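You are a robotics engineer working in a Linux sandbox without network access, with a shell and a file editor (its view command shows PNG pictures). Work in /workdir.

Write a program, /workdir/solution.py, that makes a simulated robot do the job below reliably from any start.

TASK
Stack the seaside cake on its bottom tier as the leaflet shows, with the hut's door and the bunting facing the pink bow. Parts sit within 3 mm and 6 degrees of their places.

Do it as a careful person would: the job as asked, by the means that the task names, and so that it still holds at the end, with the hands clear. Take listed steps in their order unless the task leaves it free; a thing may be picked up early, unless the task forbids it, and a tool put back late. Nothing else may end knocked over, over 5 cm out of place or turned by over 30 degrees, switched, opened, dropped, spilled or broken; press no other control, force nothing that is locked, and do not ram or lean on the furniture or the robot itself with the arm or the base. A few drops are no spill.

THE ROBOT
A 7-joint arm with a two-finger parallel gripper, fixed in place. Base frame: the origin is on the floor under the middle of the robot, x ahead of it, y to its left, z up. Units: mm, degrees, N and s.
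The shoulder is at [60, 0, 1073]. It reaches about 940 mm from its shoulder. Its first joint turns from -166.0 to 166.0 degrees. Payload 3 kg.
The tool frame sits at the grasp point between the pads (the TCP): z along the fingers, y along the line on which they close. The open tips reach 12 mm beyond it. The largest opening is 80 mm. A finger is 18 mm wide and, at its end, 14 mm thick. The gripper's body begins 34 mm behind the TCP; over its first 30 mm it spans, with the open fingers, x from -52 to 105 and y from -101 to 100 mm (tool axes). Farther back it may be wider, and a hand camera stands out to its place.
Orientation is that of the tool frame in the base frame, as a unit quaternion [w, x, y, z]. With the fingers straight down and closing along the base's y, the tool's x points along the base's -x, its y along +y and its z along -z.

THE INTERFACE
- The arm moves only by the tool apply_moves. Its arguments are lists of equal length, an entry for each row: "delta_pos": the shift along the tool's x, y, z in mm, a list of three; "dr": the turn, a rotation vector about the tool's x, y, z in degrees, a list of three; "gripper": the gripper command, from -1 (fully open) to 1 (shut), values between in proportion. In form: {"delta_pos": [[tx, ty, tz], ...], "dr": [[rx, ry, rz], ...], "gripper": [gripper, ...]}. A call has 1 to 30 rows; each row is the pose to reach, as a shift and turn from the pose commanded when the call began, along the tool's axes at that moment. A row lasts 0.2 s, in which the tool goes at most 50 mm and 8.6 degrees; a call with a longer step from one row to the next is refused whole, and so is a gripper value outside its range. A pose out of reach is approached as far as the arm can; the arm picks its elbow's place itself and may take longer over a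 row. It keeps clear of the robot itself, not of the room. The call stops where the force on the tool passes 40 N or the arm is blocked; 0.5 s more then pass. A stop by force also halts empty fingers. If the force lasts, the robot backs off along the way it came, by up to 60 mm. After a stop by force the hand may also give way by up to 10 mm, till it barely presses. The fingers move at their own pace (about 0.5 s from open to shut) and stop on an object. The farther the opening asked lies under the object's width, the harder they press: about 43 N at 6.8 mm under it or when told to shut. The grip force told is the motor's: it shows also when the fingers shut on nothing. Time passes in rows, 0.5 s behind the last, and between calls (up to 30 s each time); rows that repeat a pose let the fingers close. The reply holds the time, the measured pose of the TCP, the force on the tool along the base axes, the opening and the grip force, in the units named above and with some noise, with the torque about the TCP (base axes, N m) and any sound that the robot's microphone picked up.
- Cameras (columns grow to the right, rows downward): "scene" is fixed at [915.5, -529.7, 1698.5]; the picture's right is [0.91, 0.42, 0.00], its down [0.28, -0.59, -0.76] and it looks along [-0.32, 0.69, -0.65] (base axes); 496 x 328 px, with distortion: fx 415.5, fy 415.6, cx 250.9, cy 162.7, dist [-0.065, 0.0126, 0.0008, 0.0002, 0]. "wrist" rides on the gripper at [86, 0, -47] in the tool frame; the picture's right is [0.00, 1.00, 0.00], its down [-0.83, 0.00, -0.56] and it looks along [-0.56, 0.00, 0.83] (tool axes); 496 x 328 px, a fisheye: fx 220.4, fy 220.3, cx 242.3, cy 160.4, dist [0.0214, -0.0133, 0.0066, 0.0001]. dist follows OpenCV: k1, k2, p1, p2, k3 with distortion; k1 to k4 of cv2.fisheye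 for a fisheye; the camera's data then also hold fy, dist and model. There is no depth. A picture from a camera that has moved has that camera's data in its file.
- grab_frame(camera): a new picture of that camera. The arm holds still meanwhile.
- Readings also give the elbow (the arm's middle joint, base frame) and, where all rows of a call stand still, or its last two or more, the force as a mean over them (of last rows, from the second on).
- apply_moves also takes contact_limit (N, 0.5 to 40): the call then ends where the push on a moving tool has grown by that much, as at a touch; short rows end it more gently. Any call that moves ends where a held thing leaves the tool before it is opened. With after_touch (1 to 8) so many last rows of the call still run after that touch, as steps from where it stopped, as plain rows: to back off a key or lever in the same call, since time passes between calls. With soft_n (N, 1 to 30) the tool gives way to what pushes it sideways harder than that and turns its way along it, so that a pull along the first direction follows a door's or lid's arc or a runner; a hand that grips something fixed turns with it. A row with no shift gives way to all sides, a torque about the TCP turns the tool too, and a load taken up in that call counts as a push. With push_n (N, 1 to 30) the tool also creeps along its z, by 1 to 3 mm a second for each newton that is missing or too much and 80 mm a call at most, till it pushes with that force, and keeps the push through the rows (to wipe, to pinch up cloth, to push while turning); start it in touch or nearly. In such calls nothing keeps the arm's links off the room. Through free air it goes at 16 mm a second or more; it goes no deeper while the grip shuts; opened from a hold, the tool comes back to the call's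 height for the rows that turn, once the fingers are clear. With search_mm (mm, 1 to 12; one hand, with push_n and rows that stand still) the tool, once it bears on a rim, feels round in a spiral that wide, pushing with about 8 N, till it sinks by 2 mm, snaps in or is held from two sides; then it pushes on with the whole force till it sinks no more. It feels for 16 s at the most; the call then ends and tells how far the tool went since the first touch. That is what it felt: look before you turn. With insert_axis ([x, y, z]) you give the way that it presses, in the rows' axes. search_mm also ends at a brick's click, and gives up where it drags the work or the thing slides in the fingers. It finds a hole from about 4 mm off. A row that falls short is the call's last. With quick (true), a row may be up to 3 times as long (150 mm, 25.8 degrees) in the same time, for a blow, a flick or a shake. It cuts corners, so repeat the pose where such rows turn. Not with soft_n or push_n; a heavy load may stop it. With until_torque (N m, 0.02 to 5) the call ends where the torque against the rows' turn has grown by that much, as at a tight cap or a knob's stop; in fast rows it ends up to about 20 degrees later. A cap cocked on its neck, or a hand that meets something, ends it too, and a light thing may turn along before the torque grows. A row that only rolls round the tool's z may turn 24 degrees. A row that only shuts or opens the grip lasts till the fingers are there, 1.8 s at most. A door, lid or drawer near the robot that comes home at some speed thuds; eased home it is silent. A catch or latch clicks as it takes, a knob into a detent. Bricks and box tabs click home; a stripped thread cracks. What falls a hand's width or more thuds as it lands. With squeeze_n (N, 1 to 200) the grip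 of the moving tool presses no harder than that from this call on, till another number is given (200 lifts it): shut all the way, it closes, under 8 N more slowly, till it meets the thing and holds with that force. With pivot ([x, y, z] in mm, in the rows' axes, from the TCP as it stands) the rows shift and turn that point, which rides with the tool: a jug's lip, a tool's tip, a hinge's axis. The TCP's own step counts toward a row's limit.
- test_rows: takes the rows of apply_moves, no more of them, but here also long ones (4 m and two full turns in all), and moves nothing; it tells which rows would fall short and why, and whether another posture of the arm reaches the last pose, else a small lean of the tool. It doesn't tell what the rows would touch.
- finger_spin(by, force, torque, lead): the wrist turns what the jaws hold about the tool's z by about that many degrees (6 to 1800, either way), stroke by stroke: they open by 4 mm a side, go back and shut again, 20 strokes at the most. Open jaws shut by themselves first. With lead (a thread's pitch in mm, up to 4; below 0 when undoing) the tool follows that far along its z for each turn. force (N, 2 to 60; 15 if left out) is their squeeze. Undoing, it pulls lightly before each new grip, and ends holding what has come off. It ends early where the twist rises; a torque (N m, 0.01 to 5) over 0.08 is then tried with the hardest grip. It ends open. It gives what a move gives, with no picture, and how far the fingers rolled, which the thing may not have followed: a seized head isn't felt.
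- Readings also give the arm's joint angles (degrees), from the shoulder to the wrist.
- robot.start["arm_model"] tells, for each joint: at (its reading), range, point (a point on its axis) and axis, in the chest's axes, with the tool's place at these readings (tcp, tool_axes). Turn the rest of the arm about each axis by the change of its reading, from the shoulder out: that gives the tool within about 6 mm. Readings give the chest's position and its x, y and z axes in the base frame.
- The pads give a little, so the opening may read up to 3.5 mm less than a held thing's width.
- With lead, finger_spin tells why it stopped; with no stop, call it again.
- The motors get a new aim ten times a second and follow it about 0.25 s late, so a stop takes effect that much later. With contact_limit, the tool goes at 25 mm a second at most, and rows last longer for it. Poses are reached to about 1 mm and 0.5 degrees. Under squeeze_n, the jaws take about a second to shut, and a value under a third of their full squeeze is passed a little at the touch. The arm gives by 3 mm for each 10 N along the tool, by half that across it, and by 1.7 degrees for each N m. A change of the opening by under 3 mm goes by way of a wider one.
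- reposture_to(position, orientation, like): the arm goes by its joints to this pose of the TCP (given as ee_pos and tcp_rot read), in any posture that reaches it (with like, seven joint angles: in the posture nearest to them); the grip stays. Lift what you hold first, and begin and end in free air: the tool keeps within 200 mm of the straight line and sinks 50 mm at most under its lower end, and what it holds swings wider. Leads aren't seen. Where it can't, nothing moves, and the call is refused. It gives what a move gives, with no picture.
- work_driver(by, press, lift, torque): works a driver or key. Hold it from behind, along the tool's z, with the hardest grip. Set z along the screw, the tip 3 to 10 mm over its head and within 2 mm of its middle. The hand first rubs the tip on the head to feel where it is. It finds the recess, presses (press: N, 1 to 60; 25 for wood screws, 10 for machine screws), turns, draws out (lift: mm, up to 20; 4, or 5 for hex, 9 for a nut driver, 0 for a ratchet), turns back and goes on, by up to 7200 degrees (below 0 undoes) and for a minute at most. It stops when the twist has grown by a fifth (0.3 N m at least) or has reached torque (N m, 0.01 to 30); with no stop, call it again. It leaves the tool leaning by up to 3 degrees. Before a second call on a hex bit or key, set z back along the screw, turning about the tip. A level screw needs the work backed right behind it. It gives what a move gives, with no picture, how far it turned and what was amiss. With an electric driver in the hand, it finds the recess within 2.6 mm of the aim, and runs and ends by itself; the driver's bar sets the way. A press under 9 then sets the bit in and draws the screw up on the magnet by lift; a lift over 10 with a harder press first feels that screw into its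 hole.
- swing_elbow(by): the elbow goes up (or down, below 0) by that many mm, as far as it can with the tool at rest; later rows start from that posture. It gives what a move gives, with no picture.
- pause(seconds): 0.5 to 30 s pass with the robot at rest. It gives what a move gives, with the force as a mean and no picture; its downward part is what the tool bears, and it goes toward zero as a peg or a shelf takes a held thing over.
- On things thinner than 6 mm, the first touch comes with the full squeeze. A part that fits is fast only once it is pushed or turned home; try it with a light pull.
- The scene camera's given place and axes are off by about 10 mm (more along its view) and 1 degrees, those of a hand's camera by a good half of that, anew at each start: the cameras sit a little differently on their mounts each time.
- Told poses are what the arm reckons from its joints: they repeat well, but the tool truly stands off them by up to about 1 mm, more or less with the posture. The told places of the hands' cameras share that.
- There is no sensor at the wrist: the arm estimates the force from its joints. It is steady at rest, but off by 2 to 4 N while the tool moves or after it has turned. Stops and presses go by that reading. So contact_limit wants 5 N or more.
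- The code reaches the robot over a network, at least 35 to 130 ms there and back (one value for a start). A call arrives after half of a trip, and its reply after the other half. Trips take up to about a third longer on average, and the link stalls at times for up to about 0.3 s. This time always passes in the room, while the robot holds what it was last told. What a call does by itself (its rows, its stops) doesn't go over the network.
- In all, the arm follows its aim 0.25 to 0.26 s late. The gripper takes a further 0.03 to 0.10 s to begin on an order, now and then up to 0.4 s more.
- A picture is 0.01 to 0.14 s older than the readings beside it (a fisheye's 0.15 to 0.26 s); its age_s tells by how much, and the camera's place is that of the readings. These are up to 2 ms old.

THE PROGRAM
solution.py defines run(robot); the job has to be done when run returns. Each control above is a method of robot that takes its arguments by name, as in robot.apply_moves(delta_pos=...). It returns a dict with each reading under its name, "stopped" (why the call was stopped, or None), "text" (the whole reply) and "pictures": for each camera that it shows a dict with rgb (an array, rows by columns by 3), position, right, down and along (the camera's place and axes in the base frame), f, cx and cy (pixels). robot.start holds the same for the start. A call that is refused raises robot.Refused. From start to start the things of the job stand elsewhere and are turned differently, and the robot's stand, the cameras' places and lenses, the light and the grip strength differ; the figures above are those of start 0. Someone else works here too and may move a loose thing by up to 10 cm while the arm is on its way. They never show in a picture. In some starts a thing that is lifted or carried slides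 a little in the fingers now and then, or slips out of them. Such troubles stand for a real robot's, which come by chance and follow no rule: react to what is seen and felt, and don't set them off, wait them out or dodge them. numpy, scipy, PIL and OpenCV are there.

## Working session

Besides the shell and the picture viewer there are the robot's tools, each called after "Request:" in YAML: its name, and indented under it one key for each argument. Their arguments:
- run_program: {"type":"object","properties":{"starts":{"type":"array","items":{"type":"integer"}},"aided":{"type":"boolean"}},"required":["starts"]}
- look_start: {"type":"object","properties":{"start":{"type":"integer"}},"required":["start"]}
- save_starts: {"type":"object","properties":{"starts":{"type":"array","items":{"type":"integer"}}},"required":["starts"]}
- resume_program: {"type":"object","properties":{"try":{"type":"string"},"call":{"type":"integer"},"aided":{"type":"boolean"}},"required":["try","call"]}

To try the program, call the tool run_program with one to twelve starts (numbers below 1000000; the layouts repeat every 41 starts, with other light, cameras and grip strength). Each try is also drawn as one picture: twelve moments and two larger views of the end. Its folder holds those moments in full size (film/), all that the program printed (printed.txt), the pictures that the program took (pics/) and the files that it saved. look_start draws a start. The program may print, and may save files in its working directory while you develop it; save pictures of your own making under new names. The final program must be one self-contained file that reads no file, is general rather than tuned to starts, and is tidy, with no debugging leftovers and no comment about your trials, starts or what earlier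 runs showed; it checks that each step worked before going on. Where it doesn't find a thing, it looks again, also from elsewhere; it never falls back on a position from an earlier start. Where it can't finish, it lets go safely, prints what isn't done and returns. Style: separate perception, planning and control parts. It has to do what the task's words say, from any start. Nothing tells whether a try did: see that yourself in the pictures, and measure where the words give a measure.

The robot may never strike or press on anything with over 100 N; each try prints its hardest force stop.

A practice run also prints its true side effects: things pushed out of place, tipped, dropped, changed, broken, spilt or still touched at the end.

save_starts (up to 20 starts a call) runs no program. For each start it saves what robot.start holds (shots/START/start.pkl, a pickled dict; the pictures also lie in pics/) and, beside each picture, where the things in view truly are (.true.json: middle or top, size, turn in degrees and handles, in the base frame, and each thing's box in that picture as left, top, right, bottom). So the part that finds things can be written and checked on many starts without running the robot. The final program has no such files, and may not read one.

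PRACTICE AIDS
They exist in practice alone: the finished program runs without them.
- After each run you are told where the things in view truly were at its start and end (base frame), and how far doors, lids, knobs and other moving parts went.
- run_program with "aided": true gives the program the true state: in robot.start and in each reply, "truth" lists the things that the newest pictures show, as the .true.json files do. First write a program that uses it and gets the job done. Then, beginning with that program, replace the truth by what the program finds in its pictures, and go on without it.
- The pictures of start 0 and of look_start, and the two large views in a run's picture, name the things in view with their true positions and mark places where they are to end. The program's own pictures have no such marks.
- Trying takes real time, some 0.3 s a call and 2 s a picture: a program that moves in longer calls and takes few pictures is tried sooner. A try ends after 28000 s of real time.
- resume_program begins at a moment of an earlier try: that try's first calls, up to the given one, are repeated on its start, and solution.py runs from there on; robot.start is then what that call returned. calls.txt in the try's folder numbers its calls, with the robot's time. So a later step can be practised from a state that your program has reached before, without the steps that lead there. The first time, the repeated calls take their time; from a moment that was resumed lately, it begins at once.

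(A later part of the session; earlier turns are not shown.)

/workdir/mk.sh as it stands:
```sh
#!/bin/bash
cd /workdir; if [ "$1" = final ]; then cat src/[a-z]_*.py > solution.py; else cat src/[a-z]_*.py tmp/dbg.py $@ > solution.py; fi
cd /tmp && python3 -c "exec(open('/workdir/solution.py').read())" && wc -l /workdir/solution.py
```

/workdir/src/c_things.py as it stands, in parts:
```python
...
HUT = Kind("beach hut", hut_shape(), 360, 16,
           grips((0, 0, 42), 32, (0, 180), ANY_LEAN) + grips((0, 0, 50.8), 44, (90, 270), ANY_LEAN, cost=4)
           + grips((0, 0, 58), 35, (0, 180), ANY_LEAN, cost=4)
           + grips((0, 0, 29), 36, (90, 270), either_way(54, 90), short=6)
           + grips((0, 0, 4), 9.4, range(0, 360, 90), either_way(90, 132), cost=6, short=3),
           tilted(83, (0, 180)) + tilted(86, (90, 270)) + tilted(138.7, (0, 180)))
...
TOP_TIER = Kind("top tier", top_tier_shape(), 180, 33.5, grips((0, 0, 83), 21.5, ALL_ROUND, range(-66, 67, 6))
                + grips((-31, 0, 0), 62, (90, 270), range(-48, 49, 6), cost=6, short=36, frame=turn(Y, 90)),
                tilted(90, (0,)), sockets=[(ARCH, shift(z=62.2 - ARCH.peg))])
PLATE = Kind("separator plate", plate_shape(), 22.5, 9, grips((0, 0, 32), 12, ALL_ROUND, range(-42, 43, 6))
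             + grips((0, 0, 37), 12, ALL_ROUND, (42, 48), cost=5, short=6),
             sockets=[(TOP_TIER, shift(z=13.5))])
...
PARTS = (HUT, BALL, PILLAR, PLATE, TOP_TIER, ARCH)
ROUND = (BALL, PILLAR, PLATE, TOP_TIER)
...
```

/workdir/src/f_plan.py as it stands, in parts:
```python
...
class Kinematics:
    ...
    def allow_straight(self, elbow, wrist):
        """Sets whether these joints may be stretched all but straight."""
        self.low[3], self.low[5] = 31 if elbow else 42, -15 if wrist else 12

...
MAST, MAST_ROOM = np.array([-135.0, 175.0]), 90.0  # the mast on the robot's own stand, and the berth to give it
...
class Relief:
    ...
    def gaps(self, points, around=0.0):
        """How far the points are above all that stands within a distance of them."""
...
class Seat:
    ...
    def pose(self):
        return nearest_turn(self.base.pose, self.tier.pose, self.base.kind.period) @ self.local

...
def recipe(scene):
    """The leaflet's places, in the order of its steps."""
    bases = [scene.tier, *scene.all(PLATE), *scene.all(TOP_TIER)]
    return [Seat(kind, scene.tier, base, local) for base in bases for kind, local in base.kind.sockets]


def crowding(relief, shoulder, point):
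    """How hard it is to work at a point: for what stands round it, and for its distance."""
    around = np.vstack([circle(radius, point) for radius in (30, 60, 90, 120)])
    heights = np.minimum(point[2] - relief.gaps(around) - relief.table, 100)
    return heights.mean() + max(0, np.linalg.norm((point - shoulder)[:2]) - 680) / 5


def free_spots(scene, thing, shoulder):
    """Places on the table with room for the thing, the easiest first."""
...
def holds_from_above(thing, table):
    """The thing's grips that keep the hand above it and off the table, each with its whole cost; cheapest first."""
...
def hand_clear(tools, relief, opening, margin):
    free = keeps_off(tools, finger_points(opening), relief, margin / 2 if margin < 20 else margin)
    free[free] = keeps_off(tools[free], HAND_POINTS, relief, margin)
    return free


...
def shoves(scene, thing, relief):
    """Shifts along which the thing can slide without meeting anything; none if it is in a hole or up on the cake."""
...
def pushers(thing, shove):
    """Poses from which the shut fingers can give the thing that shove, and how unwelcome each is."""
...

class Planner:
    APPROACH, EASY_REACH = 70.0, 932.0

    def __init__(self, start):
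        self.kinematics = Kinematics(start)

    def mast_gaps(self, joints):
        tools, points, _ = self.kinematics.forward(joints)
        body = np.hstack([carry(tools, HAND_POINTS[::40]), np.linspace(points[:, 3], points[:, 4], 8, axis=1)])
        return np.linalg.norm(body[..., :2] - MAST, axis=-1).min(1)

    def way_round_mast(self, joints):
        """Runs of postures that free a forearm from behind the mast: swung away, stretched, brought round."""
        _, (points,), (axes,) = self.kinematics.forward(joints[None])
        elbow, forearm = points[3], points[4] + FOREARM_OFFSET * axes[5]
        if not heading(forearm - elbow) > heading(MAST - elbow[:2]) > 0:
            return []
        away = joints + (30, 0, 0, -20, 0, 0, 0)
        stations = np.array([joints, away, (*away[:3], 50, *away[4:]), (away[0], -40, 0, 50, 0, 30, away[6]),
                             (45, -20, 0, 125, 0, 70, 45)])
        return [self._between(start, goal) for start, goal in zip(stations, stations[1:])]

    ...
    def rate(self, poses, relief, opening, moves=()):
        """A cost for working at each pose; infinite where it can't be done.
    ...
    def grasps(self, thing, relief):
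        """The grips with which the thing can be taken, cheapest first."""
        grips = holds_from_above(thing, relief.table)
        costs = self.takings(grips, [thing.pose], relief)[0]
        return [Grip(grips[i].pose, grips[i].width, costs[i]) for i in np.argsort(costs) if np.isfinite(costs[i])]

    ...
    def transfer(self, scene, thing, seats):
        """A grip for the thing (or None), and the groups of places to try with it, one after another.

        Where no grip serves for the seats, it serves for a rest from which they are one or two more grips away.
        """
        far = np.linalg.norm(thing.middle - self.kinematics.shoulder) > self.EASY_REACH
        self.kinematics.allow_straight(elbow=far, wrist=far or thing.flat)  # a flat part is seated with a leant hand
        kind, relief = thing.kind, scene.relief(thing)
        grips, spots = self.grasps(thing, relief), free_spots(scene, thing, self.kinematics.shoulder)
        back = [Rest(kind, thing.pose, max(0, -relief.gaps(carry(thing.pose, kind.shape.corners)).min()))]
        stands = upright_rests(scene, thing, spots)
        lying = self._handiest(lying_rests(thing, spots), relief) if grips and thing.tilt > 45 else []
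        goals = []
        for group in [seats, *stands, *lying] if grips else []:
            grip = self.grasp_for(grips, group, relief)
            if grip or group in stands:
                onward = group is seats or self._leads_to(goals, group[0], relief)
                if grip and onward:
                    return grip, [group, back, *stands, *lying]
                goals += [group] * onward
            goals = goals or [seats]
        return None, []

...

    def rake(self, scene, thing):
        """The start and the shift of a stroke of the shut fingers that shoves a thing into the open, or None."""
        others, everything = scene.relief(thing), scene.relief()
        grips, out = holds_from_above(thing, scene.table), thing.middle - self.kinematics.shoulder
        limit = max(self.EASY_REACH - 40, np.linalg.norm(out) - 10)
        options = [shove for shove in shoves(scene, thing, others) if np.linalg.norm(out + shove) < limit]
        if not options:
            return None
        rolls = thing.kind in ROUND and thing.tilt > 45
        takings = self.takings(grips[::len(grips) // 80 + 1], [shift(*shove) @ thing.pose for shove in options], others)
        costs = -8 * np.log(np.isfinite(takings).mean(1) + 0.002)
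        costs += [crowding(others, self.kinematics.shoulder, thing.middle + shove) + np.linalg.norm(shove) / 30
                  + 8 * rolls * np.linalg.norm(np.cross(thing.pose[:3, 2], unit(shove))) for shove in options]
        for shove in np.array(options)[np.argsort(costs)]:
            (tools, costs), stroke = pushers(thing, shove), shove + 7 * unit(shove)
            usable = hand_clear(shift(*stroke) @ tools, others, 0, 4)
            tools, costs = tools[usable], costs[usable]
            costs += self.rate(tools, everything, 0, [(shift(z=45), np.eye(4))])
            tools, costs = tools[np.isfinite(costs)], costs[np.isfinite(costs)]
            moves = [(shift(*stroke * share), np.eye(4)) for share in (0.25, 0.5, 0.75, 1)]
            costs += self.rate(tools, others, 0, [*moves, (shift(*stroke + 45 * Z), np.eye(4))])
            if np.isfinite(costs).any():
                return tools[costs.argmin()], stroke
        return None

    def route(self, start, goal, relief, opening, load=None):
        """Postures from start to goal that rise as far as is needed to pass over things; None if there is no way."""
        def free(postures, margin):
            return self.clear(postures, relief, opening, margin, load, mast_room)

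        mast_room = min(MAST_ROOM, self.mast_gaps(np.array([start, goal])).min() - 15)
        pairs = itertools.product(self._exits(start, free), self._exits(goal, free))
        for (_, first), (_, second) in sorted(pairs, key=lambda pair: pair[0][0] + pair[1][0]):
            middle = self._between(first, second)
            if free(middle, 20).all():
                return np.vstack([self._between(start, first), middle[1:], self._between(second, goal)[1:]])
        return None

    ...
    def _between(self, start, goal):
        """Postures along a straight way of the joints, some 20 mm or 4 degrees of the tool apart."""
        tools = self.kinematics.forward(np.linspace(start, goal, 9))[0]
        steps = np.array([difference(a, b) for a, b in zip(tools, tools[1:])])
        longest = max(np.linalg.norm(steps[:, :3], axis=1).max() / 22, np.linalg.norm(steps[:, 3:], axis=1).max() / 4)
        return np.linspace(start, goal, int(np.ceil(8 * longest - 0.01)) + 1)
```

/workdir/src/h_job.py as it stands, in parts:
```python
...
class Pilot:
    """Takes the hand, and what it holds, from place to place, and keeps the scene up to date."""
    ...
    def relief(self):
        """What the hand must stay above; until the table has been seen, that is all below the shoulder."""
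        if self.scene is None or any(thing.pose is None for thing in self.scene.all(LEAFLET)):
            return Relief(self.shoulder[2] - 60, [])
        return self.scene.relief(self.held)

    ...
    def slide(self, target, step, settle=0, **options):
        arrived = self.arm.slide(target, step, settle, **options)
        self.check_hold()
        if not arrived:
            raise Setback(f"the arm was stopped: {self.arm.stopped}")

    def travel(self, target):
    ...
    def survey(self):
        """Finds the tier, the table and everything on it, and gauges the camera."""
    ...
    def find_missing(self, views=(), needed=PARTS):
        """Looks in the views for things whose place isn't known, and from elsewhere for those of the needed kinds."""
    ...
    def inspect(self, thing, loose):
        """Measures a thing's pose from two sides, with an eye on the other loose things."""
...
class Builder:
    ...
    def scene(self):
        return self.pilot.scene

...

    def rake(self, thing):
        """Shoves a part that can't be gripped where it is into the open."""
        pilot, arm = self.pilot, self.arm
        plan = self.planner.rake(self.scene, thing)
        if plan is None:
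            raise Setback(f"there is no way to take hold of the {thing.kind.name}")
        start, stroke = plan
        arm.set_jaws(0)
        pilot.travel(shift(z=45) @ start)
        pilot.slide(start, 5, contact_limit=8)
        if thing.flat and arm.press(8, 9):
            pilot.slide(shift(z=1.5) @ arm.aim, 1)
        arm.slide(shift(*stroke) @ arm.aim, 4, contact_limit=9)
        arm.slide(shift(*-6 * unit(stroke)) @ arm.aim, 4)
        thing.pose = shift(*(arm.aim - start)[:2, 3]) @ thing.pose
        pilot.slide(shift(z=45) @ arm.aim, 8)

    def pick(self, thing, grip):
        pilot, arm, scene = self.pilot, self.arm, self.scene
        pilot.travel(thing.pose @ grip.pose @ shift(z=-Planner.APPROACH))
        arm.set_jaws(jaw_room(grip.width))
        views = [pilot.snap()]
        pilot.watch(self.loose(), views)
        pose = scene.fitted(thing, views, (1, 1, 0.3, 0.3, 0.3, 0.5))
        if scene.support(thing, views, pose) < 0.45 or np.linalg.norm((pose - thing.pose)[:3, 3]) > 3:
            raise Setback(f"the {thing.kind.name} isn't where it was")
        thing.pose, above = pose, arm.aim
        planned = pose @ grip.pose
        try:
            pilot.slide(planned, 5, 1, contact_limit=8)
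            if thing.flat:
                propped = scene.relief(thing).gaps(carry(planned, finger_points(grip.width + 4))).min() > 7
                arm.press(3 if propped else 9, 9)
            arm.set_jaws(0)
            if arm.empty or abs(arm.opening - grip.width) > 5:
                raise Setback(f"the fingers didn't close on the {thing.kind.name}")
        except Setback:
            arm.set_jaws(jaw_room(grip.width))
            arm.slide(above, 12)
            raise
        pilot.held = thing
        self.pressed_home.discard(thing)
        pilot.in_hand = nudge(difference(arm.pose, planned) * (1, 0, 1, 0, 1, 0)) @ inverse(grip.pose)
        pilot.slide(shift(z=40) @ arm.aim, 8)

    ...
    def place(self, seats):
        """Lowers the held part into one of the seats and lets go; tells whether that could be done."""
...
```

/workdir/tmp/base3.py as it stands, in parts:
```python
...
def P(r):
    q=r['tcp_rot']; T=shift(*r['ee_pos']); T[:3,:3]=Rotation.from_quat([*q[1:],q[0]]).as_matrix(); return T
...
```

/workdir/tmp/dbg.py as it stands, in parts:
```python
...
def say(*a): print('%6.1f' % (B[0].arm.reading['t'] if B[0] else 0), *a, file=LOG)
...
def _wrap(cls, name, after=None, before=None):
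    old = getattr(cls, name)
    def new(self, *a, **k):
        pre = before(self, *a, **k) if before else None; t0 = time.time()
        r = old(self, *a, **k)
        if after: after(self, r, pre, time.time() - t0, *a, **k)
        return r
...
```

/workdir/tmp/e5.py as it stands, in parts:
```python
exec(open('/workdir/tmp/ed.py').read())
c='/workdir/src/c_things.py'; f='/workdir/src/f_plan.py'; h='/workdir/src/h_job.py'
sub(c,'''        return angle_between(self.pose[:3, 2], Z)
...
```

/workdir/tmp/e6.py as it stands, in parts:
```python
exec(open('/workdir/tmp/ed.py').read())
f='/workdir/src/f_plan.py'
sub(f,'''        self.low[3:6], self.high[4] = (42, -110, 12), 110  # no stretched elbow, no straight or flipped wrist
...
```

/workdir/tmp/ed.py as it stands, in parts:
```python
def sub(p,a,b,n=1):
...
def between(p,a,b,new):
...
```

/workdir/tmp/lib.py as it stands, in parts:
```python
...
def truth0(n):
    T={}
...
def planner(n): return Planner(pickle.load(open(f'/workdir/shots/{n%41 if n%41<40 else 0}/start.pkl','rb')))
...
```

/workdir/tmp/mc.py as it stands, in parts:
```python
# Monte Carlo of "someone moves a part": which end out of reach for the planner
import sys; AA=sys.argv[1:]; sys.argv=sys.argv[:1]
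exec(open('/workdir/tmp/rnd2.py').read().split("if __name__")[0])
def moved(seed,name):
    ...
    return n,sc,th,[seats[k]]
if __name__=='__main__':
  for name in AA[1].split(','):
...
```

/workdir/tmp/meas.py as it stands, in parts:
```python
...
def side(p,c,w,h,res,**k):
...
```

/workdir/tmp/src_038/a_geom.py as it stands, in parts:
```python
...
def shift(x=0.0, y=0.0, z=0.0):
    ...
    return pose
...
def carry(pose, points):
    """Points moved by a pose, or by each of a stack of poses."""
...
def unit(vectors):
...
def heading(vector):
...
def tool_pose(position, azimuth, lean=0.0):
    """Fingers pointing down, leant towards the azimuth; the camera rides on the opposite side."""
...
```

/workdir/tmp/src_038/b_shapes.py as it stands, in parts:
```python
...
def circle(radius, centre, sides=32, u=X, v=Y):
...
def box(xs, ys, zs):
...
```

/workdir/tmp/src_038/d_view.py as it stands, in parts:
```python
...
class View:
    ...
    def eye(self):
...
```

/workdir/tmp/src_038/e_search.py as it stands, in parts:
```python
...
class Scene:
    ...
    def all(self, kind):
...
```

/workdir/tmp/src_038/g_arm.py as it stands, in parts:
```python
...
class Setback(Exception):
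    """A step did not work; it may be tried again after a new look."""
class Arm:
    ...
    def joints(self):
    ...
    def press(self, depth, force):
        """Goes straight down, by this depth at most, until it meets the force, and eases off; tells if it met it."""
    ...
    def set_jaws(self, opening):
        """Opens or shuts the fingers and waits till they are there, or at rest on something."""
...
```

```bash
cd /workdir; python3 - <<'EOF'
exec(open('/workdir/tmp/ed.py').read())
p='/workdir/src/f_plan.py'
sub(p,'''        """Runs of postures that free a forearm from behind the mast: swung away, stretched, brought round."""
''','''        """Runs of postures that get the forearm off the mast; from behind it: swung away, stretched, brought round."""
''')
sub(p,'''        if not heading(forearm - elbow) > heading(MAST - elbow[:2]) > 0:
            return []
''','''        if not heading(forearm - elbow) > heading(MAST - elbow[:2]) > 0:
            near = self.mast_gaps(joints[None])[0] < MAST_ROOM + 30
            return [self._between(joints, joints - (12, 0, 0, 0, 0, 0, 0))] if near else []
''')
sub(p,'''class Planner:
''','''def draggers(thing, relief, shoulder):
    """Poses from which the shut fingers can be pressed on the thing's level top, and how unwelcome each is."""
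    inwards, spots, costs = unit((shoulder - thing.middle) * (1, 1, 0)), [], []
    for share in (0, 0.15, 0.3, 0.45, 0.55):
        patch = circle(5, thing.middle + share * thing.kind.shape.radius * inwards, 8)
        heights = patch[:, 2] - relief.gaps(patch)
        if np.ptp(heights) < 3 and heights.min() > relief.table + 10:
            spots.append((*patch.mean(0)[:2], heights.max() + 5))
            costs.append(3 * share)
    attitudes = box(heading(-inwards) + np.arange(-60, 61, 15), range(0, 73, 6), (0,))
    tools = np.array([tool_pose((0, 0, 0), azimuth, lean) @ shift(-9, 0, -12) for azimuth, lean, _ in attitudes])
    tools = np.array([shift(*spot) @ tools for spot in spots]).reshape(-1, 4, 4)
    return tools, np.add.outer(costs, attitudes[:, 1] / 10).ravel()


class Planner:
''')
EOF
cat > tmp/k2.py <<'EOF'
import sys; sys.argv=sys.argv[:1]
exec(open('/workdir/tmp/lib.py').read())
T=tool_pose((0,0,0),0,45); print(T.round(2)); print(carry(T,np.array([[9,0,12.],[-9,0,12],[86,0,-47]])).round(1)); print([(k.name,round(k.shape.radius)) for k in PARTS])
EOF
python3 tmp/k2.py
```

```text
[[-0.71  0.    0.71  0.  ]
 [ 0.    1.    0.    0.  ]
 [-0.71  0.   -0.71  0.  ]
 [ 0.    0.    0.    1.  ]]
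[[  2.1   0.  -14.8]
 [ 14.8   0.   -2.1]
 [-94.    0.  -27.6]]
[('beach hut', 40), ('beach ball', 23), ('cake pillar', 59), ('separator plate', 72), ('top tier', 75), ('bunting arch', 65)]
```

```bash
cd /workdir; python3 - <<'EOF'
exec(open('/workdir/tmp/ed.py').read())
sub('/workdir/src/c_things.py','ALL_ROUND, (42, 48), cost=5','ALL_ROUND, (-48, -42, -36), cost=5')
p='/workdir/src/f_plan.py'
sub(p,'''    attitudes = box(heading(-inwards) + np.arange(-60, 61, 15), range(0, 73, 6), (0,))
    tools = np.array([tool_pose((0, 0, 0), azimuth, lean) @ shift(-9, 0, -12) for azimuth, lean, _ in attitudes])
''','''    attitudes = box(heading(inwards) + np.arange(-60, 61, 15), range(0, 73, 4), (0,))
    tools = np.array([tool_pose((0, 0, 0), azimuth, -lean) @ shift(9, 0, -12) for azimuth, lean, _ in attitudes])
''')
between(p,'    def rake(self, scene, thing):','    def route(','''    def rake(self, scene, thing):
        """A stroke of the shut fingers that brings a thing into the open or into reach, or None.

        It is given by its start, its shift, and whether the fingers bear on the thing's top rather than push its side.
        """
        others, everything, shoulder = scene.relief(thing), scene.relief(), self.kinematics.shoulder
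        grips, distance = holds_from_above(thing, scene.table), np.linalg.norm(thing.middle - shoulder)
        options = [shove for shove in shoves(scene, thing, others)
                   if np.linalg.norm(thing.middle + shove - shoulder) < max(self.EASY_REACH, distance - 10)]
        if not options:
            return None
        rolls = thing.kind in ROUND and thing.tilt > 45
        takings = self.takings(grips[::len(grips) // 80 + 1], [shift(*shove) @ thing.pose for shove in options], others)
        costs = -8 * np.log(np.isfinite(takings).mean(1) + 0.002)
        costs += [crowding(others, shoulder, thing.middle + shove) + np.linalg.norm(shove) / 30
                  + 8 * rolls * np.linalg.norm(np.cross(thing.pose[:3, 2], unit(shove))) for shove in options]
        drags = [draggers(thing, everything, shoulder)] if distance > self.EASY_REACH - 50 and not rolls else []
        for shove in np.array(options)[np.argsort(costs)]:
            for starts in [pushers(thing, shove), *drags]:
                on_top = any(starts is drag for drag in drags)
                stroke = shove if on_top else shove + 7 * unit(shove)
                start = self._best_start(*starts, stroke, everything, others)
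                if start is not None:
                    return start, stroke, on_top
        return None

    def _best_start(self, tools, costs, stroke, everything, others):
        """The cheapest of these poses that the hand can be lowered to and make the stroke from, or None."""
        usable = hand_clear(shift(*stroke) @ tools, others, 0, 4)
        tools, costs = tools[usable], costs[usable]
        costs += self.rate(tools, everything, 0, [(shift(z=45), np.eye(4))])
        tools, costs = tools[np.isfinite(costs)], costs[np.isfinite(costs)]
        moves = [(shift(*stroke * share), np.eye(4)) for share in (0.25, 0.5, 0.75, 1)]
        costs += self.rate(tools, others, 0, [*moves, (shift(*stroke + 45 * Z), np.eye(4))])
        return tools[costs.argmin()] if np.isfinite(costs).any() else None

''')
sub(p,"APPROACH, EASY_REACH = 70.0, 932.0","APPROACH, EASY_REACH = 70.0, 890.0")
sub(p,'''        far = np.linalg.norm(thing.middle - self.kinematics.shoulder) > self.EASY_REACH
        self.kinematics.allow_straight(elbow=far, wrist=far or thing.flat)  # a flat part is seated with a leant hand
        kind, relief = thing.kind, scene.relief(thing)
        grips, spots = self.grasps(thing, relief), free_spots(scene, thing, self.kinematics.shoulder)
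''','''        kind, relief = thing.kind, scene.relief(thing)
        self.kinematics.allow_straight(elbow=False, wrist=thing.flat)  # it can only be seated with the hand leant far out
        if not self.grasps(thing, relief) and np.linalg.norm(thing.middle - self.kinematics.shoulder) > self.EASY_REACH:
            self.kinematics.allow_straight(elbow=True, wrist=True)
        grips, spots = self.grasps(thing, relief), free_spots(scene, thing, self.kinematics.shoulder)
''')
p='/workdir/src/h_job.py'
between(p,'    def rake(self, thing):','    def pick(','''    def rake(self, thing):
        """Shoves or drags a part that can't be gripped where it is to a better place."""
        pilot, arm = self.pilot, self.arm
        plan = self.planner.rake(self.scene, thing)
        if plan is None:
            raise Setback(f"there is no way to take hold of the {thing.kind.name}")
        start, stroke, on_top = plan
        arm.set_jaws(0)
        pilot.travel(shift(z=45) @ start)
        pilot.slide(start, 5, contact_limit=8)
        if (on_top or thing.flat) and arm.press(12 if on_top else 8, 9):
            pilot.slide(shift(z=-2 if on_top else 1.5) @ arm.aim, 1)
        arm.slide(shift(*stroke) @ arm.aim, 4, contact_limit=25 if on_top else 9)
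        if not on_top:
            arm.slide(shift(*-6 * unit(stroke)) @ arm.aim, 4)
        thing.pose = shift(*(arm.aim - start)[:2, 3]) @ thing.pose
        pilot.slide(shift(z=45) @ arm.aim, 8)

''')
EOF
cat > tmp/mc2.py <<'EOF'
import sys; BB=sys.argv[1:]
exec(open('/workdir/tmp/mc.py').read().split("if __name__=='__main__':")[0].replace("AA=sys.argv[1:];",""))
name=BB[0]; C=Counter(); out=[]
for seed in eval(BB[1]):
    n,sc,th,seats=moved(seed,name); P=planner(n); r=np.linalg.norm((th.middle-P.kinematics.shoulder)[:2]); log=[]; t0=time.time()
    for k in range(5):
        g,pl=P.transfer(sc,th,seats)
        if g: log.append('S' if pl[0] is seats else 'P'); break
        p=P.rake(sc,th)
        if not p: log.append('STUCK'); break
        s=p[1]-7*unit(p[1])*(not p[2]); th.pose=shift(*s)@th.pose; log.append('%s%.0f'%('d' if p[2] else 'r',np.linalg.norm(s)))
    C[log[-1]]+=1; out.append('%d(%.0f):%s %.0fs'%(seed,r,','.join(log),time.time()-t0))
print(name,dict(C),'; '.join(out))
EOF
(OMP_NUM_THREADS=1 python3 tmp/mc2.py 'top tier' '[91,105,143,380,93,20,218,3,100,316,293,11,116,383,201,41]' > tmp/mc1.txt; OMP_NUM_THREADS=1 python3 tmp/mc2.py 'separator plate' '[106,172,12,306,266,26,146]' >> tmp/mc1.txt) & OMP_NUM_THREADS=1 timeout 550 python3 tmp/mc2.py 'beach hut' '[272,76,68,150,220,60,333,72,4,156,71,93,140,116,111,31]'; wait; cat tmp/mc1.txt
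```

```text
beach hut {'P': 9, 'S': 7} 272(808):r20,P 6s; 76(812):d105,P 6s; 68(819):d70,r40,r70,S 10s; 150(824):r140,S 7s; 220(827):r105,S 7s; 60(839):d140,P 6s; 333(843):r140,S 7s; 72(845):r70,P 7s; 4(849):r105,P 7s; 156(852):r140,P 8s; 71(857):d140,P 6s; 93(861):d140,S 7s; 140(870):d140,S 5s; 116(881):d105,S 7s; 111(889):d140,P 9s; 31(898):d140,P 7s
top tier {'S': 13, 'STUCK': 3} 91(888):d105,S 5s; 105(892):d105,S 4s; 143(902):d140,S 5s; 380(905):d105,S 6s; 93(908):d140,S 4s; 20(913):d105,S 12s; 218(923):d105,S 15s; 3(926):d140,S 9s; 100(930):d70,S 17s; 316(935):d140,S 8s; 293(940):d105,S 13s; 11(943):STUCK 84s; 116(947):d105,S 13s; 383(949):d40,d140,S 48s; 201(953):STUCK 89s; 41(957):STUCK 93s
separator plate {'S': 7} 106(877):d105,S 3s; 172(892):S 1s; 12(894):S 1s; 306(902):d105,S 5s; 266(905):d70,S 5s; 26(912):d70,S 5s; 146(914):d40,S 11s
```

```bash
cd /workdir; cat > tmp/x11.py <<'EOF'
# ---- practice only: does dragging work
def run(robot):
    b = Builder(robot); p, arm, P = b.pilot, b.arm, b.planner
    p.survey(); b.seats = recipe(b.scene); sc = b.scene
    globals()['pushers'] = lambda th, s: (np.zeros((0, 4, 4)), np.zeros(0))
    P.kinematics.allow_straight(True, True)
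    for kind in (TOP_TIER, PLATE, HUT):
        th = sc.all(kind)[0]
        if th.kind is HUT and th.tilt < 45: continue
        for k in range(2):
            try:
                arm.set_jaws(80); p.find_missing(); p.inspect(th, []); m0 = th.middle; p0 = th.pose
                P.EASY_REACH = np.linalg.norm(m0 - p.shoulder) - 20
                b.rake(th); m1 = th.middle; arm.set_jaws(80); p.inspect(th, [])
                print(kind.name, 'r %.0f' % np.linalg.norm((m0 - p.shoulder)[:2]), 'hand went', (m1 - m0).round(), 'thing went', (th.middle - m0).round(), 'tilt %.0f' % th.tilt)
            except Setback as e: print(kind.name, e)
def _f2(self, r, pre, dt, poses, **k):
    if k.get('contact_limit') == 25: say('   drag', r, self.reading['contact_force'], self.pose[:3, 3].round(1), self.joints.round())
_wrap(Arm, 'follow', _f2)
EOF
./mk.sh tmp/x11.py
```

```text
2117 /workdir/solution.py
```

Request:
run_program:
  starts: [357,30]
  aided: true

```text
start 357: the program ran to its end; ended at 248 s after 139 calls; force stops 0; side effects: none; picture: runs/043_start357/film.png
truly, at the start (base frame, mm): bottom tier middle [216.0, 510.0, 780.0], turned 61.0 degrees; cake pillar middle [-27.0, 463.0, 801.0], turned 0.0 degrees; cake pillar middle [37.0, 463.0, 801.0], turned 0.0 degrees; cake pillar middle [-27.0, 527.0, 801.0], turned 0.0 degrees; cake pillar middle [37.0, 527.0, 801.0], turned 0.0 degrees; separator plate middle [-39.0, 676.0, 763.0], turned 179.0 degrees; top tier middle [382.0, 750.0, 796.0], turned 130.0 degrees; beach hut middle [423.0, 403.0, 775.0], turned 102.0 degrees; beach ball middle [518.0, 399.0, 762.0], turned -138.0 degrees; bunting arch middle [485.0, 546.0, 799.0], turned 0.0 degrees
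truly, at the end (base frame, mm): bottom tier middle [216.0, 510.0, 780.0], turned 61.0 degrees; cake pillar middle [-27.0, 463.0, 801.0], turned 0.0 degrees; cake pillar middle [37.0, 463.0, 801.0], turned 0.0 degrees; cake pillar middle [-27.0, 527.0, 801.0], turned 0.0 degrees; cake pillar middle [37.0, 527.0, 801.0], turned 0.0 degrees; separator plate middle [-87.0, 643.0, 763.0], turned 179.0 degrees; top tier middle [338.0, 629.0, 796.0], turned 123.0 degrees; beach hut middle [423.0, 403.0, 775.0], turned 102.0 degrees; beach ball middle [518.0, 399.0, 762.0], turned -138.0 degrees; bunting arch middle [485.0, 546.0, 799.0], turned 0.0 degrees; leaflet middle [67.0, 901.0, 873.0], turned -12.0 degrees
top tier r 816 hand went [ -36. -135.    0.] thing went [-12. -65.   0.] tilt 0
top tier r 752 hand went [-35. -61.   0.] thing went [-31. -55.  -0.] tilt 0
separator plate r 684 hand went [-14. -14.   0.] thing went [-14. -13.   0.] tilt 0
separator plate r 672 hand went [-35. -20.   0.] thing went [-34. -20.   0.] tilt 0

start 30: the program ran to its end; ended at 345 s after 190 calls; force stops 1, the hardest at 40 N; side effects: none; picture: runs/043_start30/film.png
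truly, at the start (base frame, mm): bottom tier middle [191.0, 539.0, 780.0], turned -28.0 degrees; cake pillar middle [-77.0, 463.0, 801.0], turned 0.0 degrees; cake pillar middle [-13.0, 463.0, 801.0], turned 0.0 degrees; cake pillar middle [-77.0, 527.0, 801.0], turned 0.0 degrees; cake pillar middle [-13.0, 527.0, 801.0], turned 0.0 degrees; separator plate middle [-190.0, 642.0, 763.0], turned -86.0 degrees; top tier middle [331.0, 782.0, 796.0], turned -51.0 degrees; beach hut middle [571.0, 554.0, 757.0], turned -47.0 degrees; beach ball middle [590.0, 474.0, 750.0], turned 89.0 degrees; bunting arch middle [435.0, 546.0, 799.0], turned 0.0 degrees
truly, at the end (base frame, mm): bottom tier middle [191.0, 539.0, 780.0], turned -28.0 degrees; cake pillar middle [-77.0, 463.0, 801.0], turned 0.0 degrees; top tier middle [352.0, 668.0, 796.0], turned -51.0 degrees; beach hut middle [552.0, 413.0, 757.0], turned -47.0 degrees; beach ball middle [590.0, 474.0, 750.0], turned 89.0 degrees; bunting arch middle [435.0, 546.0, 799.0], turned 0.0 degrees
top tier r 829 hand went [ -5. -25.   0.] thing went [ -6. -19.   0.] tilt 0
top tier r 810 hand went [  27. -101.    0.] thing went [ 26. -97.  -0.] tilt 0
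separator plate r 690 hand went [ 17. -10.   0.] thing went [16. -9.  0.] tilt 0
separator plate r 675 hand went [ -5. -19.   0.] thing went [ -6. -19.  -0.] tilt 0
beach hut r 755 hand went [ -27. -101.    0.] thing went [ -28. -102.   -0.] tilt 86
beach hut r 662 hand went [ 10. -39.   0.] thing went [ 10. -39.  -0.] tilt 86
```

```bash
cd /workdir; grep -h -E "rake|press|drag|follow|SETB" runs/043_start357/trace.txt runs/043_start30/trace.txt | cut -c1-190
```

```text
  62.4 rake top tier ('p[369.9 717.7 820.8] y51.8 t172.0', array([ -36., -135.,    0.])) 2.9s
  82.5 press 12 9 True went 6.3 side [-0.5  0. ] [0.1, -0.3, 0.2]
  91.8    drag True [0.6, 0.3, -0.4] [334.  582.3 812.9] [  62.   35.    3.  111.   -8.   26. -161.]
 117.8 rake top tier ('p[378.3 686.2 867.2] y5.7 t180.0', array([-35., -61.,   0.])) 2.0s
 135.3 press 12 9 True went 3.0 side [0.2 0.3] [0.3, -1.7, 1.1]
 140.6    drag True [1.4, 2.9, 4.8] [344.  625.9 864.2] [  62.   38.    4.   94.   -4.   47. -118.]
 166.4 rake separator plate ('p[-33.2 653.4 770.9] y83.3 t180.0', array([-14., -14.,   0.])) 1.7s
 184.5 press 12 9 True went 6.4 side [0.  1.2] [-0.3, 0.7, -0.7]
 187.4    drag True [0.1, 0.7, 3.4] [-47.  639.6 765. ] [  95.   44.    5.  102.   -6.   34. -160.]
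 211.6 rake separator plate ('p[-46.2 640.2 770.9] y84.6 t180.0', array([-35., -20.,   0.])) 1.5s
 229.2 press 12 9 True went 5.9 side [0.1 1.2] [-0.2, -0.6, 1.3]
 233.2    drag True [1.4, 0.6, 5.0] [-80.5 620.1 765.1] [  98.   42.    5.  106.   -6.   32. -158.]
  63.6 rake top tier ('p[322.5 750.4 821.1] y55.9 t172.0', array([ -27., -101.,    0.])) 3.2s
  84.9 press 12 9 True went 4.6 side [0.1 0.6] [1.0, -0.8, 0.6]
  88.0    follow stopped in row 9: the force on the tool passed its limit at 40 N (the  {} [317.4, 725.9, 816.3] w 0.0
  88.0    drag False [0.8, -1.0, 1.2] [317.4 725.9 816.3] [  68.   55.    4.   74.   -7.   44. -161.]
 113.5 rake top tier ('p[330.  771.  868.5] y55.8 t172.0', array([  27., -101.,    0.])) 3.1s
 133.3 press 12 9 True went 2.1 side [-0.1  0. ] [-1.1, -1.0, 0.4]
 140.4    drag True [0.2, 3.6, 3.3] [357.2 669.8 866. ] [  62.   42.    5.   89.   -7.   41. -165.]
 168.7 rake separator plate ('p[-178.9  621.9  771.2] y96.2 t180.0', array([ 17., -10.,   0.])) 2.2s
 187.1 press 12 9 True went 4.6 side [-0.5  0.8] [-0.7, -1.7, -0.9]
 190.0    drag True [-1.0, 0.0, 3.3] [-162.2  612.2  765.9] [ 105.   44.    5.  102.   -6.   34. -162.]
 214.2 rake separator plate ('p[-162.7  612.4  771.3] y95.2 t180.0', array([ -5., -19.,   0.])) 1.7s
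 232.0 press 12 9 True went 5.6 side [-0.1  1.1] [0.4, -1.3, 1.6]
 234.9    drag True [0.5, 1.7, 3.5] [-168.6  593.4  766. ] [ 106.   42.    5.  106.   -6.   32. -160.]
 263.6 rake beach hut ('p[579.1 555.3 792.6] y2.3 t172.0', array([ -27., -101.,    0.])) 0.6s
 282.0 press 12 9 True went 4.4 side [ 0.6 -0.1] [-0.1, 1.0, -0.8]
 288.9    drag True [-1.0, 3.6, 2.8] [551.7 454.7 788.1] [  42.   42.    2.  103.  -12.   29. -129.]
 312.3 rake beach hut ('p[550.5 452.9 792.4] y-1.8 t172.0', array([ 10., -39.,   0.])) 0.8s
 328.1 press 12 9 True went 4.2 side [ 1.4 -0.4] [-1.0, -1.0, 0.0]
 331.8    drag True [-1.3, 0.9, 6.2] [560.5 414.8 788. ] [  38.   40.    2.  107.  -14.   28. -127.]
```

```bash
cd /workdir; python3 - <<'EOF'
exec(open('/workdir/tmp/ed.py').read())
p='/workdir/src/f_plan.py'
sub(p,"for share in (0, 0.15, 0.3, 0.45, 0.55):","for share in (0, 0.15, 0.3, 0.4, 0.48, 0.56):")
sub(p,"if np.ptp(heights) < 3 and heights.min() > relief.table + 10:","if np.ptp(heights) < 3 and 10 < heights.min() - relief.table < 70:")
sub(p,"costs.append(3 * share)","costs.append(20 * share)  # pressed near its edge, the thing tips and jams")
p='/workdir/src/h_job.py'
sub(p,"        arm.slide(shift(*stroke) @ arm.aim, 4, contact_limit=25 if on_top else 9)","        arm.slide(shift(*stroke) @ arm.aim, 2 if on_top else 4, contact_limit=18 if on_top else 9)")
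sub(p,"shift(z=-2 if on_top else 1.5)","shift(z=-1.5 if on_top else 1.5)")
EOF
(OMP_NUM_THREADS=1 timeout 560 python3 tmp/mc2.py 'beach hut' '[311,308,151,32,112,180,367,152]' > tmp/mc1.txt) & OMP_NUM_THREADS=1 timeout 560 python3 tmp/mc2.py 'beach ball' '[218,98,383,370,134,335,84,23,214,4,244,330]'; wait; cat tmp/mc1.txt
```

```text
beach ball {'S': 5, 'P': 4, 'STUCK': 3} 218(822):r20,r40,r140,S 27s; 98(824):r140,S 4s; 383(829):r105,P 5s; 370(843):r140,S 8s; 134(846):r140,S 7s; 335(863):r70,P 17s; 84(866):r105,P 15s; 23(867):STUCK 37s; 214(870):r105,S 15s; 4(873):r20,STUCK 49s; 244(888):r140,P 37s; 330(892):STUCK 77s
beach hut {'STUCK': 4, 'P': 2, 'S': 2} 311(903):STUCK 44s; 308(910):STUCK 44s; 151(914):d40,d140,P 83s; 32(916):STUCK 79s; 112(935):STUCK 92s; 180(893):d140,P 7s; 367(889):d105,S 7s; 152(889):d105,S 6s
```

```bash
cd /workdir; cat > tmp/out.py <<'EOF'
# ---- practice only: pushes the far parts out of easy reach first
_survey = Pilot.survey
def _sv(self):
    _survey(self); b = B[0]; sc, P = self.scene, self.planner; rng = np.random.default_rng(int(time.time()))
    _rake = P.rake; P.kinematics.allow_straight(True, True)
    for kind, lo, hi in ((TOP_TIER, 910, 942), (PLATE, 890, 915), (HUT, 860, 895)):
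        th = sc.all(kind)[0]; out = (th.middle - self.shoulder) * (1, 1, 0); r = np.linalg.norm(out); want = rng.uniform(lo, hi)
        if want - r > 130 or want < r: continue
        others = sc.relief(th); ok = shoves(sc, th, others)
        opts = sorted(ok, key=lambda s: abs(np.linalg.norm(out + s) - want))[:8]
        for s in opts:
            if abs(np.linalg.norm(out + s) - want) > 15: continue
            st = s + 7 * unit(s); start = P._best_start(*pushers(th, s), st, sc.relief(), others)
            if start is not None:
                P.rake = lambda sc, th: (start, st, False)
                try: b.rake(th)
                except Setback: pass
                say('PUSHED', kind.name, round(np.linalg.norm(out + s))); self.arm.set_jaws(80); break
    P.rake = _rake; P.kinematics.allow_straight(False, False)
Pilot.survey = _sv
EOF
./mk.sh tmp/out.py; cat > tmp/k3.py <<'EOF'
import sys; sys.argv=sys.argv[:1]
exec(open('/workdir/tmp/lib.py').read())
for n in range(40):
    r={t['name']:round(np.hypot(t['centre'][0]-60,t['centre'][1])) for t in truth0(n)}
    if r['top tier']>840 and (r['separator plate']>780 or r['beach hut']>790): print(n,r['top tier'],r['separator plate'],r['beach hut'],end=' | ')
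EOF
python3 tmp/k3.py
```

```text
2118 /workdir/solution.py
13 860 684 803 | 20 857 745 820 | 28 880 757 869 | 31 886 725 854 | 36 883 656 807 | 
```

Request:
run_program:
  starts: [382,397,389,359,381,395]
  aided: true

```text
start 382: the program ran to its end; ended at 789 s after 490 calls; force stops 0; side effects: none; picture: runs/044_start382/film.png
truly, at the start (base frame, mm): bottom tier middle [271.0, 627.0, 780.0], turned -8.0 degrees; cake pillar middle [23.0, 463.0, 801.0], turned 0.0 degrees; cake pillar middle [87.0, 463.0, 801.0], turned 0.0 degrees; cake pillar middle [23.0, 527.0, 801.0], turned 0.0 degrees; cake pillar middle [87.0, 527.0, 801.0], turned 0.0 degrees; separator plate middle [28.0, 683.0, 763.0], turned 6.0 degrees; top tier middle [616.0, 656.0, 796.0], turned 118.0 degrees; beach hut middle [685.0, 504.0, 775.0], turned -33.0 degrees; beach ball middle [327.0, 455.0, 762.0], turned 29.0 degrees; bunting arch middle [535.0, 546.0, 799.0], turned 0.0 degrees
truly, at the end (base frame, mm): bottom tier middle [272.0, 627.0, 780.0], turned -8.0 degrees; cake pillar middle [240.0, 670.0, 839.0], turned -8.0 degrees; cake pillar middle [304.0, 584.0, 839.0], turned 8.0 degrees; cake pillar middle [229.0, 595.0, 839.0], turned -7.0 degrees; separator plate middle [272.0, 628.0, 911.0], turned 82.0 degrees; top tier middle [272.0, 627.0, 957.0], turned -9.0 degrees; beach hut middle [272.0, 627.0, 839.0], turned -8.0 degrees; beach ball middle [340.0, 617.0, 824.0], turned -69.0 degrees; bunting arch middle [271.0, 626.0, 998.0], turned -9.0 degrees
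Setback: the beach hut isn't where it was.
The cake is stacked.

start 397: the program ran to its end; ended at 673 s after 407 calls; force stops 1, the hardest at 40 N; side effects: none; picture: runs/044_start397/film.png
truly, at the start (base frame, mm): bottom tier middle [220.0, 685.0, 780.0], turned 174.0 degrees; cake pillar middle [-27.0, 513.0, 801.0], turned 0.0 degrees; cake pillar middle [37.0, 513.0, 801.0], turned 0.0 degrees; cake pillar middle [-27.0, 577.0, 801.0], turned 0.0 degrees; cake pillar middle [37.0, 577.0, 801.0], turned 0.0 degrees; separator plate middle [-4.0, 754.0, 763.0], turned 2.0 degrees; top tier middle [514.0, 754.0, 796.0], turned 158.0 degrees; beach hut middle [628.0, 658.0, 775.0], turned 26.0 degrees; beach ball middle [531.0, 452.0, 762.0], turned 0.0 degrees; bunting arch middle [485.0, 596.0, 799.0], turned 0.0 degrees
truly, at the end (base frame, mm): bottom tier middle [219.0, 685.0, 780.0], turned 174.0 degrees; cake pillar middle [261.0, 719.0, 839.0], turned 172.0 degrees; cake pillar middle [178.0, 650.0, 839.0], turned -141.0 degrees; cake pillar middle [253.0, 643.0, 839.0], turned 174.0 degrees; separator plate middle [219.0, 684.0, 911.0], turned 175.0 degrees; top tier middle [219.0, 685.0, 957.0], turned 175.0 degrees; beach hut middle [219.0, 685.0, 839.0], turned 174.0 degrees; beach ball middle [151.0, 691.0, 824.0], turned 84.0 degrees; bunting arch middle [219.0, 685.0, 997.0], turned 175.0 degrees
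The cake is stacked.

start 389: the program ran to its end; ended at 863 s after 516 calls; force stops 0; side effects: none; picture: runs/044_start389/film.png
truly, at the start (base frame, mm): bottom tier middle [236.0, 600.0, 780.0], turned -46.0 degrees; cake pillar middle [-27.0, 513.0, 801.0], turned 0.0 degrees; cake pillar middle [37.0, 513.0, 801.0], turned 0.0 degrees; cake pillar middle [-27.0, 577.0, 801.0], turned 0.0 degrees; cake pillar middle [37.0, 577.0, 801.0], turned 0.0 degrees; separator plate middle [-127.0, 721.0, 763.0], turned -27.0 degrees; top tier middle [493.0, 739.0, 796.0], turned -21.0 degrees; beach hut middle [618.0, 601.0, 775.0], turned -79.0 degrees; beach ball middle [441.0, 526.0, 768.0], turned -1.0 degrees; bunting arch middle [485.0, 596.0, 799.0], turned 0.0 degrees
truly, at the end (base frame, mm): bottom tier middle [236.0, 600.0, 780.0], turned -46.0 degrees; cake pillar middle [290.0, 599.0, 839.0], turned -48.0 degrees; cake pillar middle [235.0, 546.0, 839.0], turned -45.0 degrees; cake pillar middle [182.0, 601.0, 839.0], turned -49.0 degrees; separator plate middle [236.0, 600.0, 911.0], turned -46.0 degrees; top tier middle [237.0, 601.0, 957.0], turned -46.0 degrees; beach hut middle [236.0, 600.0, 839.0], turned -46.0 degrees; beach ball middle [284.0, 550.0, 824.0], turned 59.0 degrees; bunting arch middle [236.0, 600.0, 998.0], turned -46.0 degrees
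Setback: the beach hut isn't where it was.
Setback: the beach ball isn't where it was.
The cake is stacked.

start 359: the program ran to its end; ended at 1011 s after 559 calls; force stops 0; side effects: none; picture: runs/044_start359/film.png
truly, at the start (base frame, mm): bottom tier middle [679.0, 322.0, 780.0], turned 111.0 degrees; cake pillar middle [379.0, 417.0, 801.0], turned -45.0 degrees; cake pillar middle [424.0, 372.0, 801.0], turned -45.0 degrees; cake pillar middle [424.0, 462.0, 801.0], turned -45.0 degrees; cake pillar middle [470.0, 417.0, 801.0], turned -45.0 degrees; separator plate middle [519.0, 561.0, 763.0], turned 127.0 degrees; top tier middle [919.0, 218.0, 796.0], turned -60.0 degrees; beach hut middle [914.0, 14.0, 775.0], turned 142.0 degrees; beach ball middle [530.0, 177.0, 762.0], turned 40.0 degrees; bunting arch middle [800.0, 114.0, 799.0], turned -45.0 degrees
truly, at the end (base frame, mm): bottom tier middle [678.0, 322.0, 780.0], turned 111.0 degrees; cake pillar middle [727.0, 300.0, 839.0], turned 111.0 degrees; cake pillar middle [700.0, 371.0, 839.0], turned 110.0 degrees; cake pillar middle [656.0, 273.0, 839.0], turned 111.0 degrees; cake pillar middle [629.0, 344.0, 839.0], turned 111.0 degrees; separator plate middle [678.0, 322.0, 911.0], turned 21.0 degrees; top tier middle [678.0, 322.0, 957.0], turned -68.0 degrees; beach hut middle [678.0, 323.0, 839.0], turned 111.0 degrees; beach ball middle [653.0, 387.0, 824.0], turned 80.0 degrees; bunting arch middle [679.0, 323.0, 998.0], turned 112.0 degrees
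Setback: the beach hut isn't where it was.
The cake is stacked.

start 381: the program ran to its end; ended at 650 s after 394 calls; force stops 0; side effects: none; picture: runs/044_start381/film.png
truly, at the start (base frame, mm): bottom tier middle [374.0, 551.0, 780.0], turned -45.0 degrees; cake pillar middle [96.0, 629.0, 801.0], turned -45.0 degrees; cake pillar middle [141.0, 584.0, 801.0], turned -45.0 degrees; cake pillar middle [141.0, 675.0, 801.0], turned -45.0 degrees; cake pillar middle [186.0, 629.0, 801.0], turned -45.0 degrees; separator plate middle [208.0, 815.0, 763.0], turned -145.0 degrees; top tier middle [603.0, 490.0, 796.0], turned -14.0 degrees; beach hut middle [336.0, 377.0, 775.0], turned 160.0 degrees; beach ball middle [628.0, 273.0, 762.0], turned 147.0 degrees; bunting arch middle [517.0, 326.0, 799.0], turned -45.0 degrees
truly, at the end (base frame, mm): bottom tier middle [374.0, 550.0, 780.0], turned -45.0 degrees; cake pillar middle [428.0, 551.0, 839.0], turned -38.0 degrees; cake pillar middle [374.0, 604.0, 839.0], turned -44.0 degrees; cake pillar middle [374.0, 497.0, 839.0], turned -46.0 degrees; cake pillar middle [320.0, 550.0, 839.0], turned -41.0 degrees; separator plate middle [374.0, 551.0, 911.0], turned 135.0 degrees; top tier middle [374.0, 551.0, 957.0], turned -45.0 degrees; beach hut middle [374.0, 551.0, 839.0], turned -45.0 degrees; beach ball middle [423.0, 502.0, 824.0], turned 120.0 degrees; bunting arch middle [373.0, 550.0, 998.0], turned -45.0 degrees
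The cake is stacked.

start 395: the program ran to its end; ended at 651 s after 414 calls; force stops 0; side effects: none; picture: runs/044_start395/film.png
truly, at the start (base frame, mm): bottom tier middle [596.0, 367.0, 780.0], turned -90.0 degrees; cake pillar middle [463.0, 627.0, 801.0], turned -90.0 degrees; cake pillar middle [463.0, 563.0, 801.0], turned -90.0 degrees; cake pillar middle [527.0, 627.0, 801.0], turned -90.0 degrees; cake pillar middle [527.0, 563.0, 801.0], turned -90.0 degrees; separator plate middle [677.0, 572.0, 763.0], turned 90.0 degrees; top tier middle [751.0, 116.0, 796.0], turned 43.0 degrees; beach hut middle [647.0, -5.0, 775.0], turned 22.0 degrees; beach ball middle [418.0, 273.0, 762.0], turned 68.0 degrees; bunting arch middle [546.0, 115.0, 799.0], turned -90.0 degrees
truly, at the end (base frame, mm): bottom tier middle [595.0, 367.0, 780.0], turned -90.0 degrees; cake pillar middle [557.0, 405.0, 839.0], turned 11.0 degrees; cake pillar middle [633.0, 405.0, 839.0], turned 1.0 degrees; cake pillar middle [557.0, 329.0, 839.0], turned 1.0 degrees; cake pillar middle [634.0, 330.0, 839.0], turned 83.0 degrees; separator plate middle [596.0, 367.0, 911.0], turned -90.0 degrees; top tier middle [596.0, 367.0, 957.0], turned 90.0 degrees; beach hut middle [596.0, 367.0, 839.0], turned -90.0 degrees; beach ball middle [596.0, 298.0, 824.0], turned -45.0 degrees; bunting arch middle [594.0, 367.0, 998.0], turned -90.0 degrees
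Setback: the cake pillar slipped out of the fingers.
The cake is stacked.
```

```bash
cd /workdir; for s in 382 397 389 359 381 395; do echo $s; grep -E "PUSHED|rake|follow|transfer.*(None|p\[)" runs/044_start$s/trace.txt | sed 's/np.float64//' | cut -c1-150; done
```

```text
382
  93.3 PUSHED beach hut 873
 129.9 transfer beach hut None 0.7s
 129.9 rake beach hut ('p[716.  571.8 793.9] y71.2 t132.0', array([ -36., -135.,    0.])) 5.0s
 182.1 transfer beach hut ((9.9), 36, 'lean 9/78', 'p[303.3 583.7 804.7] y-8.5 t0.0') 7.2s
397
  82.3 PUSHED top tier 929
 502.7 transfer top tier None 2.4s
 502.7 rake top tier ('p[507.1 753.7 823. ] y104.4 t136.0', array([-121.,  -70.,    0.])) 10.0s
 537.6    follow stopped in row 20: the force on the tool passed its limit at 40 N (the {} [476.1, 735.8, 817.1] w 0.0
389
  97.8 PUSHED beach hut 879
 112.7 transfer beach hut None 0.8s
 112.7 rake beach hut ('p[670.1 649.3 789.4] y90.0 t133.1', array([ -38., -142.,    0.])) 5.6s
 184.3 transfer beach hut ((21.4), 9.4, 'lean 28/114', 'p[-214.4  527.5  755.9] y-17.2 t86.0') 7.8s
 246.1 transfer beach hut ((6.6), 36, 'lean 21/66', 'p[289.7 599.8 805. ] y-46.4 t0.0') 5.5s
359
  90.6 PUSHED top tier 925
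 117.9 PUSHED beach hut 881
 132.2 transfer beach hut None 0.7s
 132.2 rake beach hut ('p[938.1  47.4 793.2] y48.4 t120.0', array([-99., -99.,   0.])) 4.9s
 211.3 transfer beach hut None 0.7s
 211.3 rake beach hut ('p[926.3  50.4 793.4] y-26.6 t152.0', array([-99., -99.,   0.])) 4.8s
 263.6 transfer beach hut ((9.9), 36, 'lean 3/84', 'p[136.5 572.9 755.3] y142.2 t86.0') 7.8s
 321.8 transfer beach hut ((6.6), 36, 'lean 21/66', 'p[629.  342.7 804.4] y110.7 t0.0') 7.3s
 825.0 transfer top tier None 1.7s
 825.0 rake top tier ('p[912.8 200.9 822.2] y13.2 t156.0', array([-49., -49.,   0.])) 16.1s
381
  88.4 PUSHED separator plate 892
395
 252.8    follow stopped in row 15: the held thing left the tool; the commanded pose is {} [632.2, 327.7, 965.4] w 0.0
```

```bash
cd /workdir; ./mk.sh; cp -r src tmp/src_044
```

```text
2098 /workdir/solution.py
```

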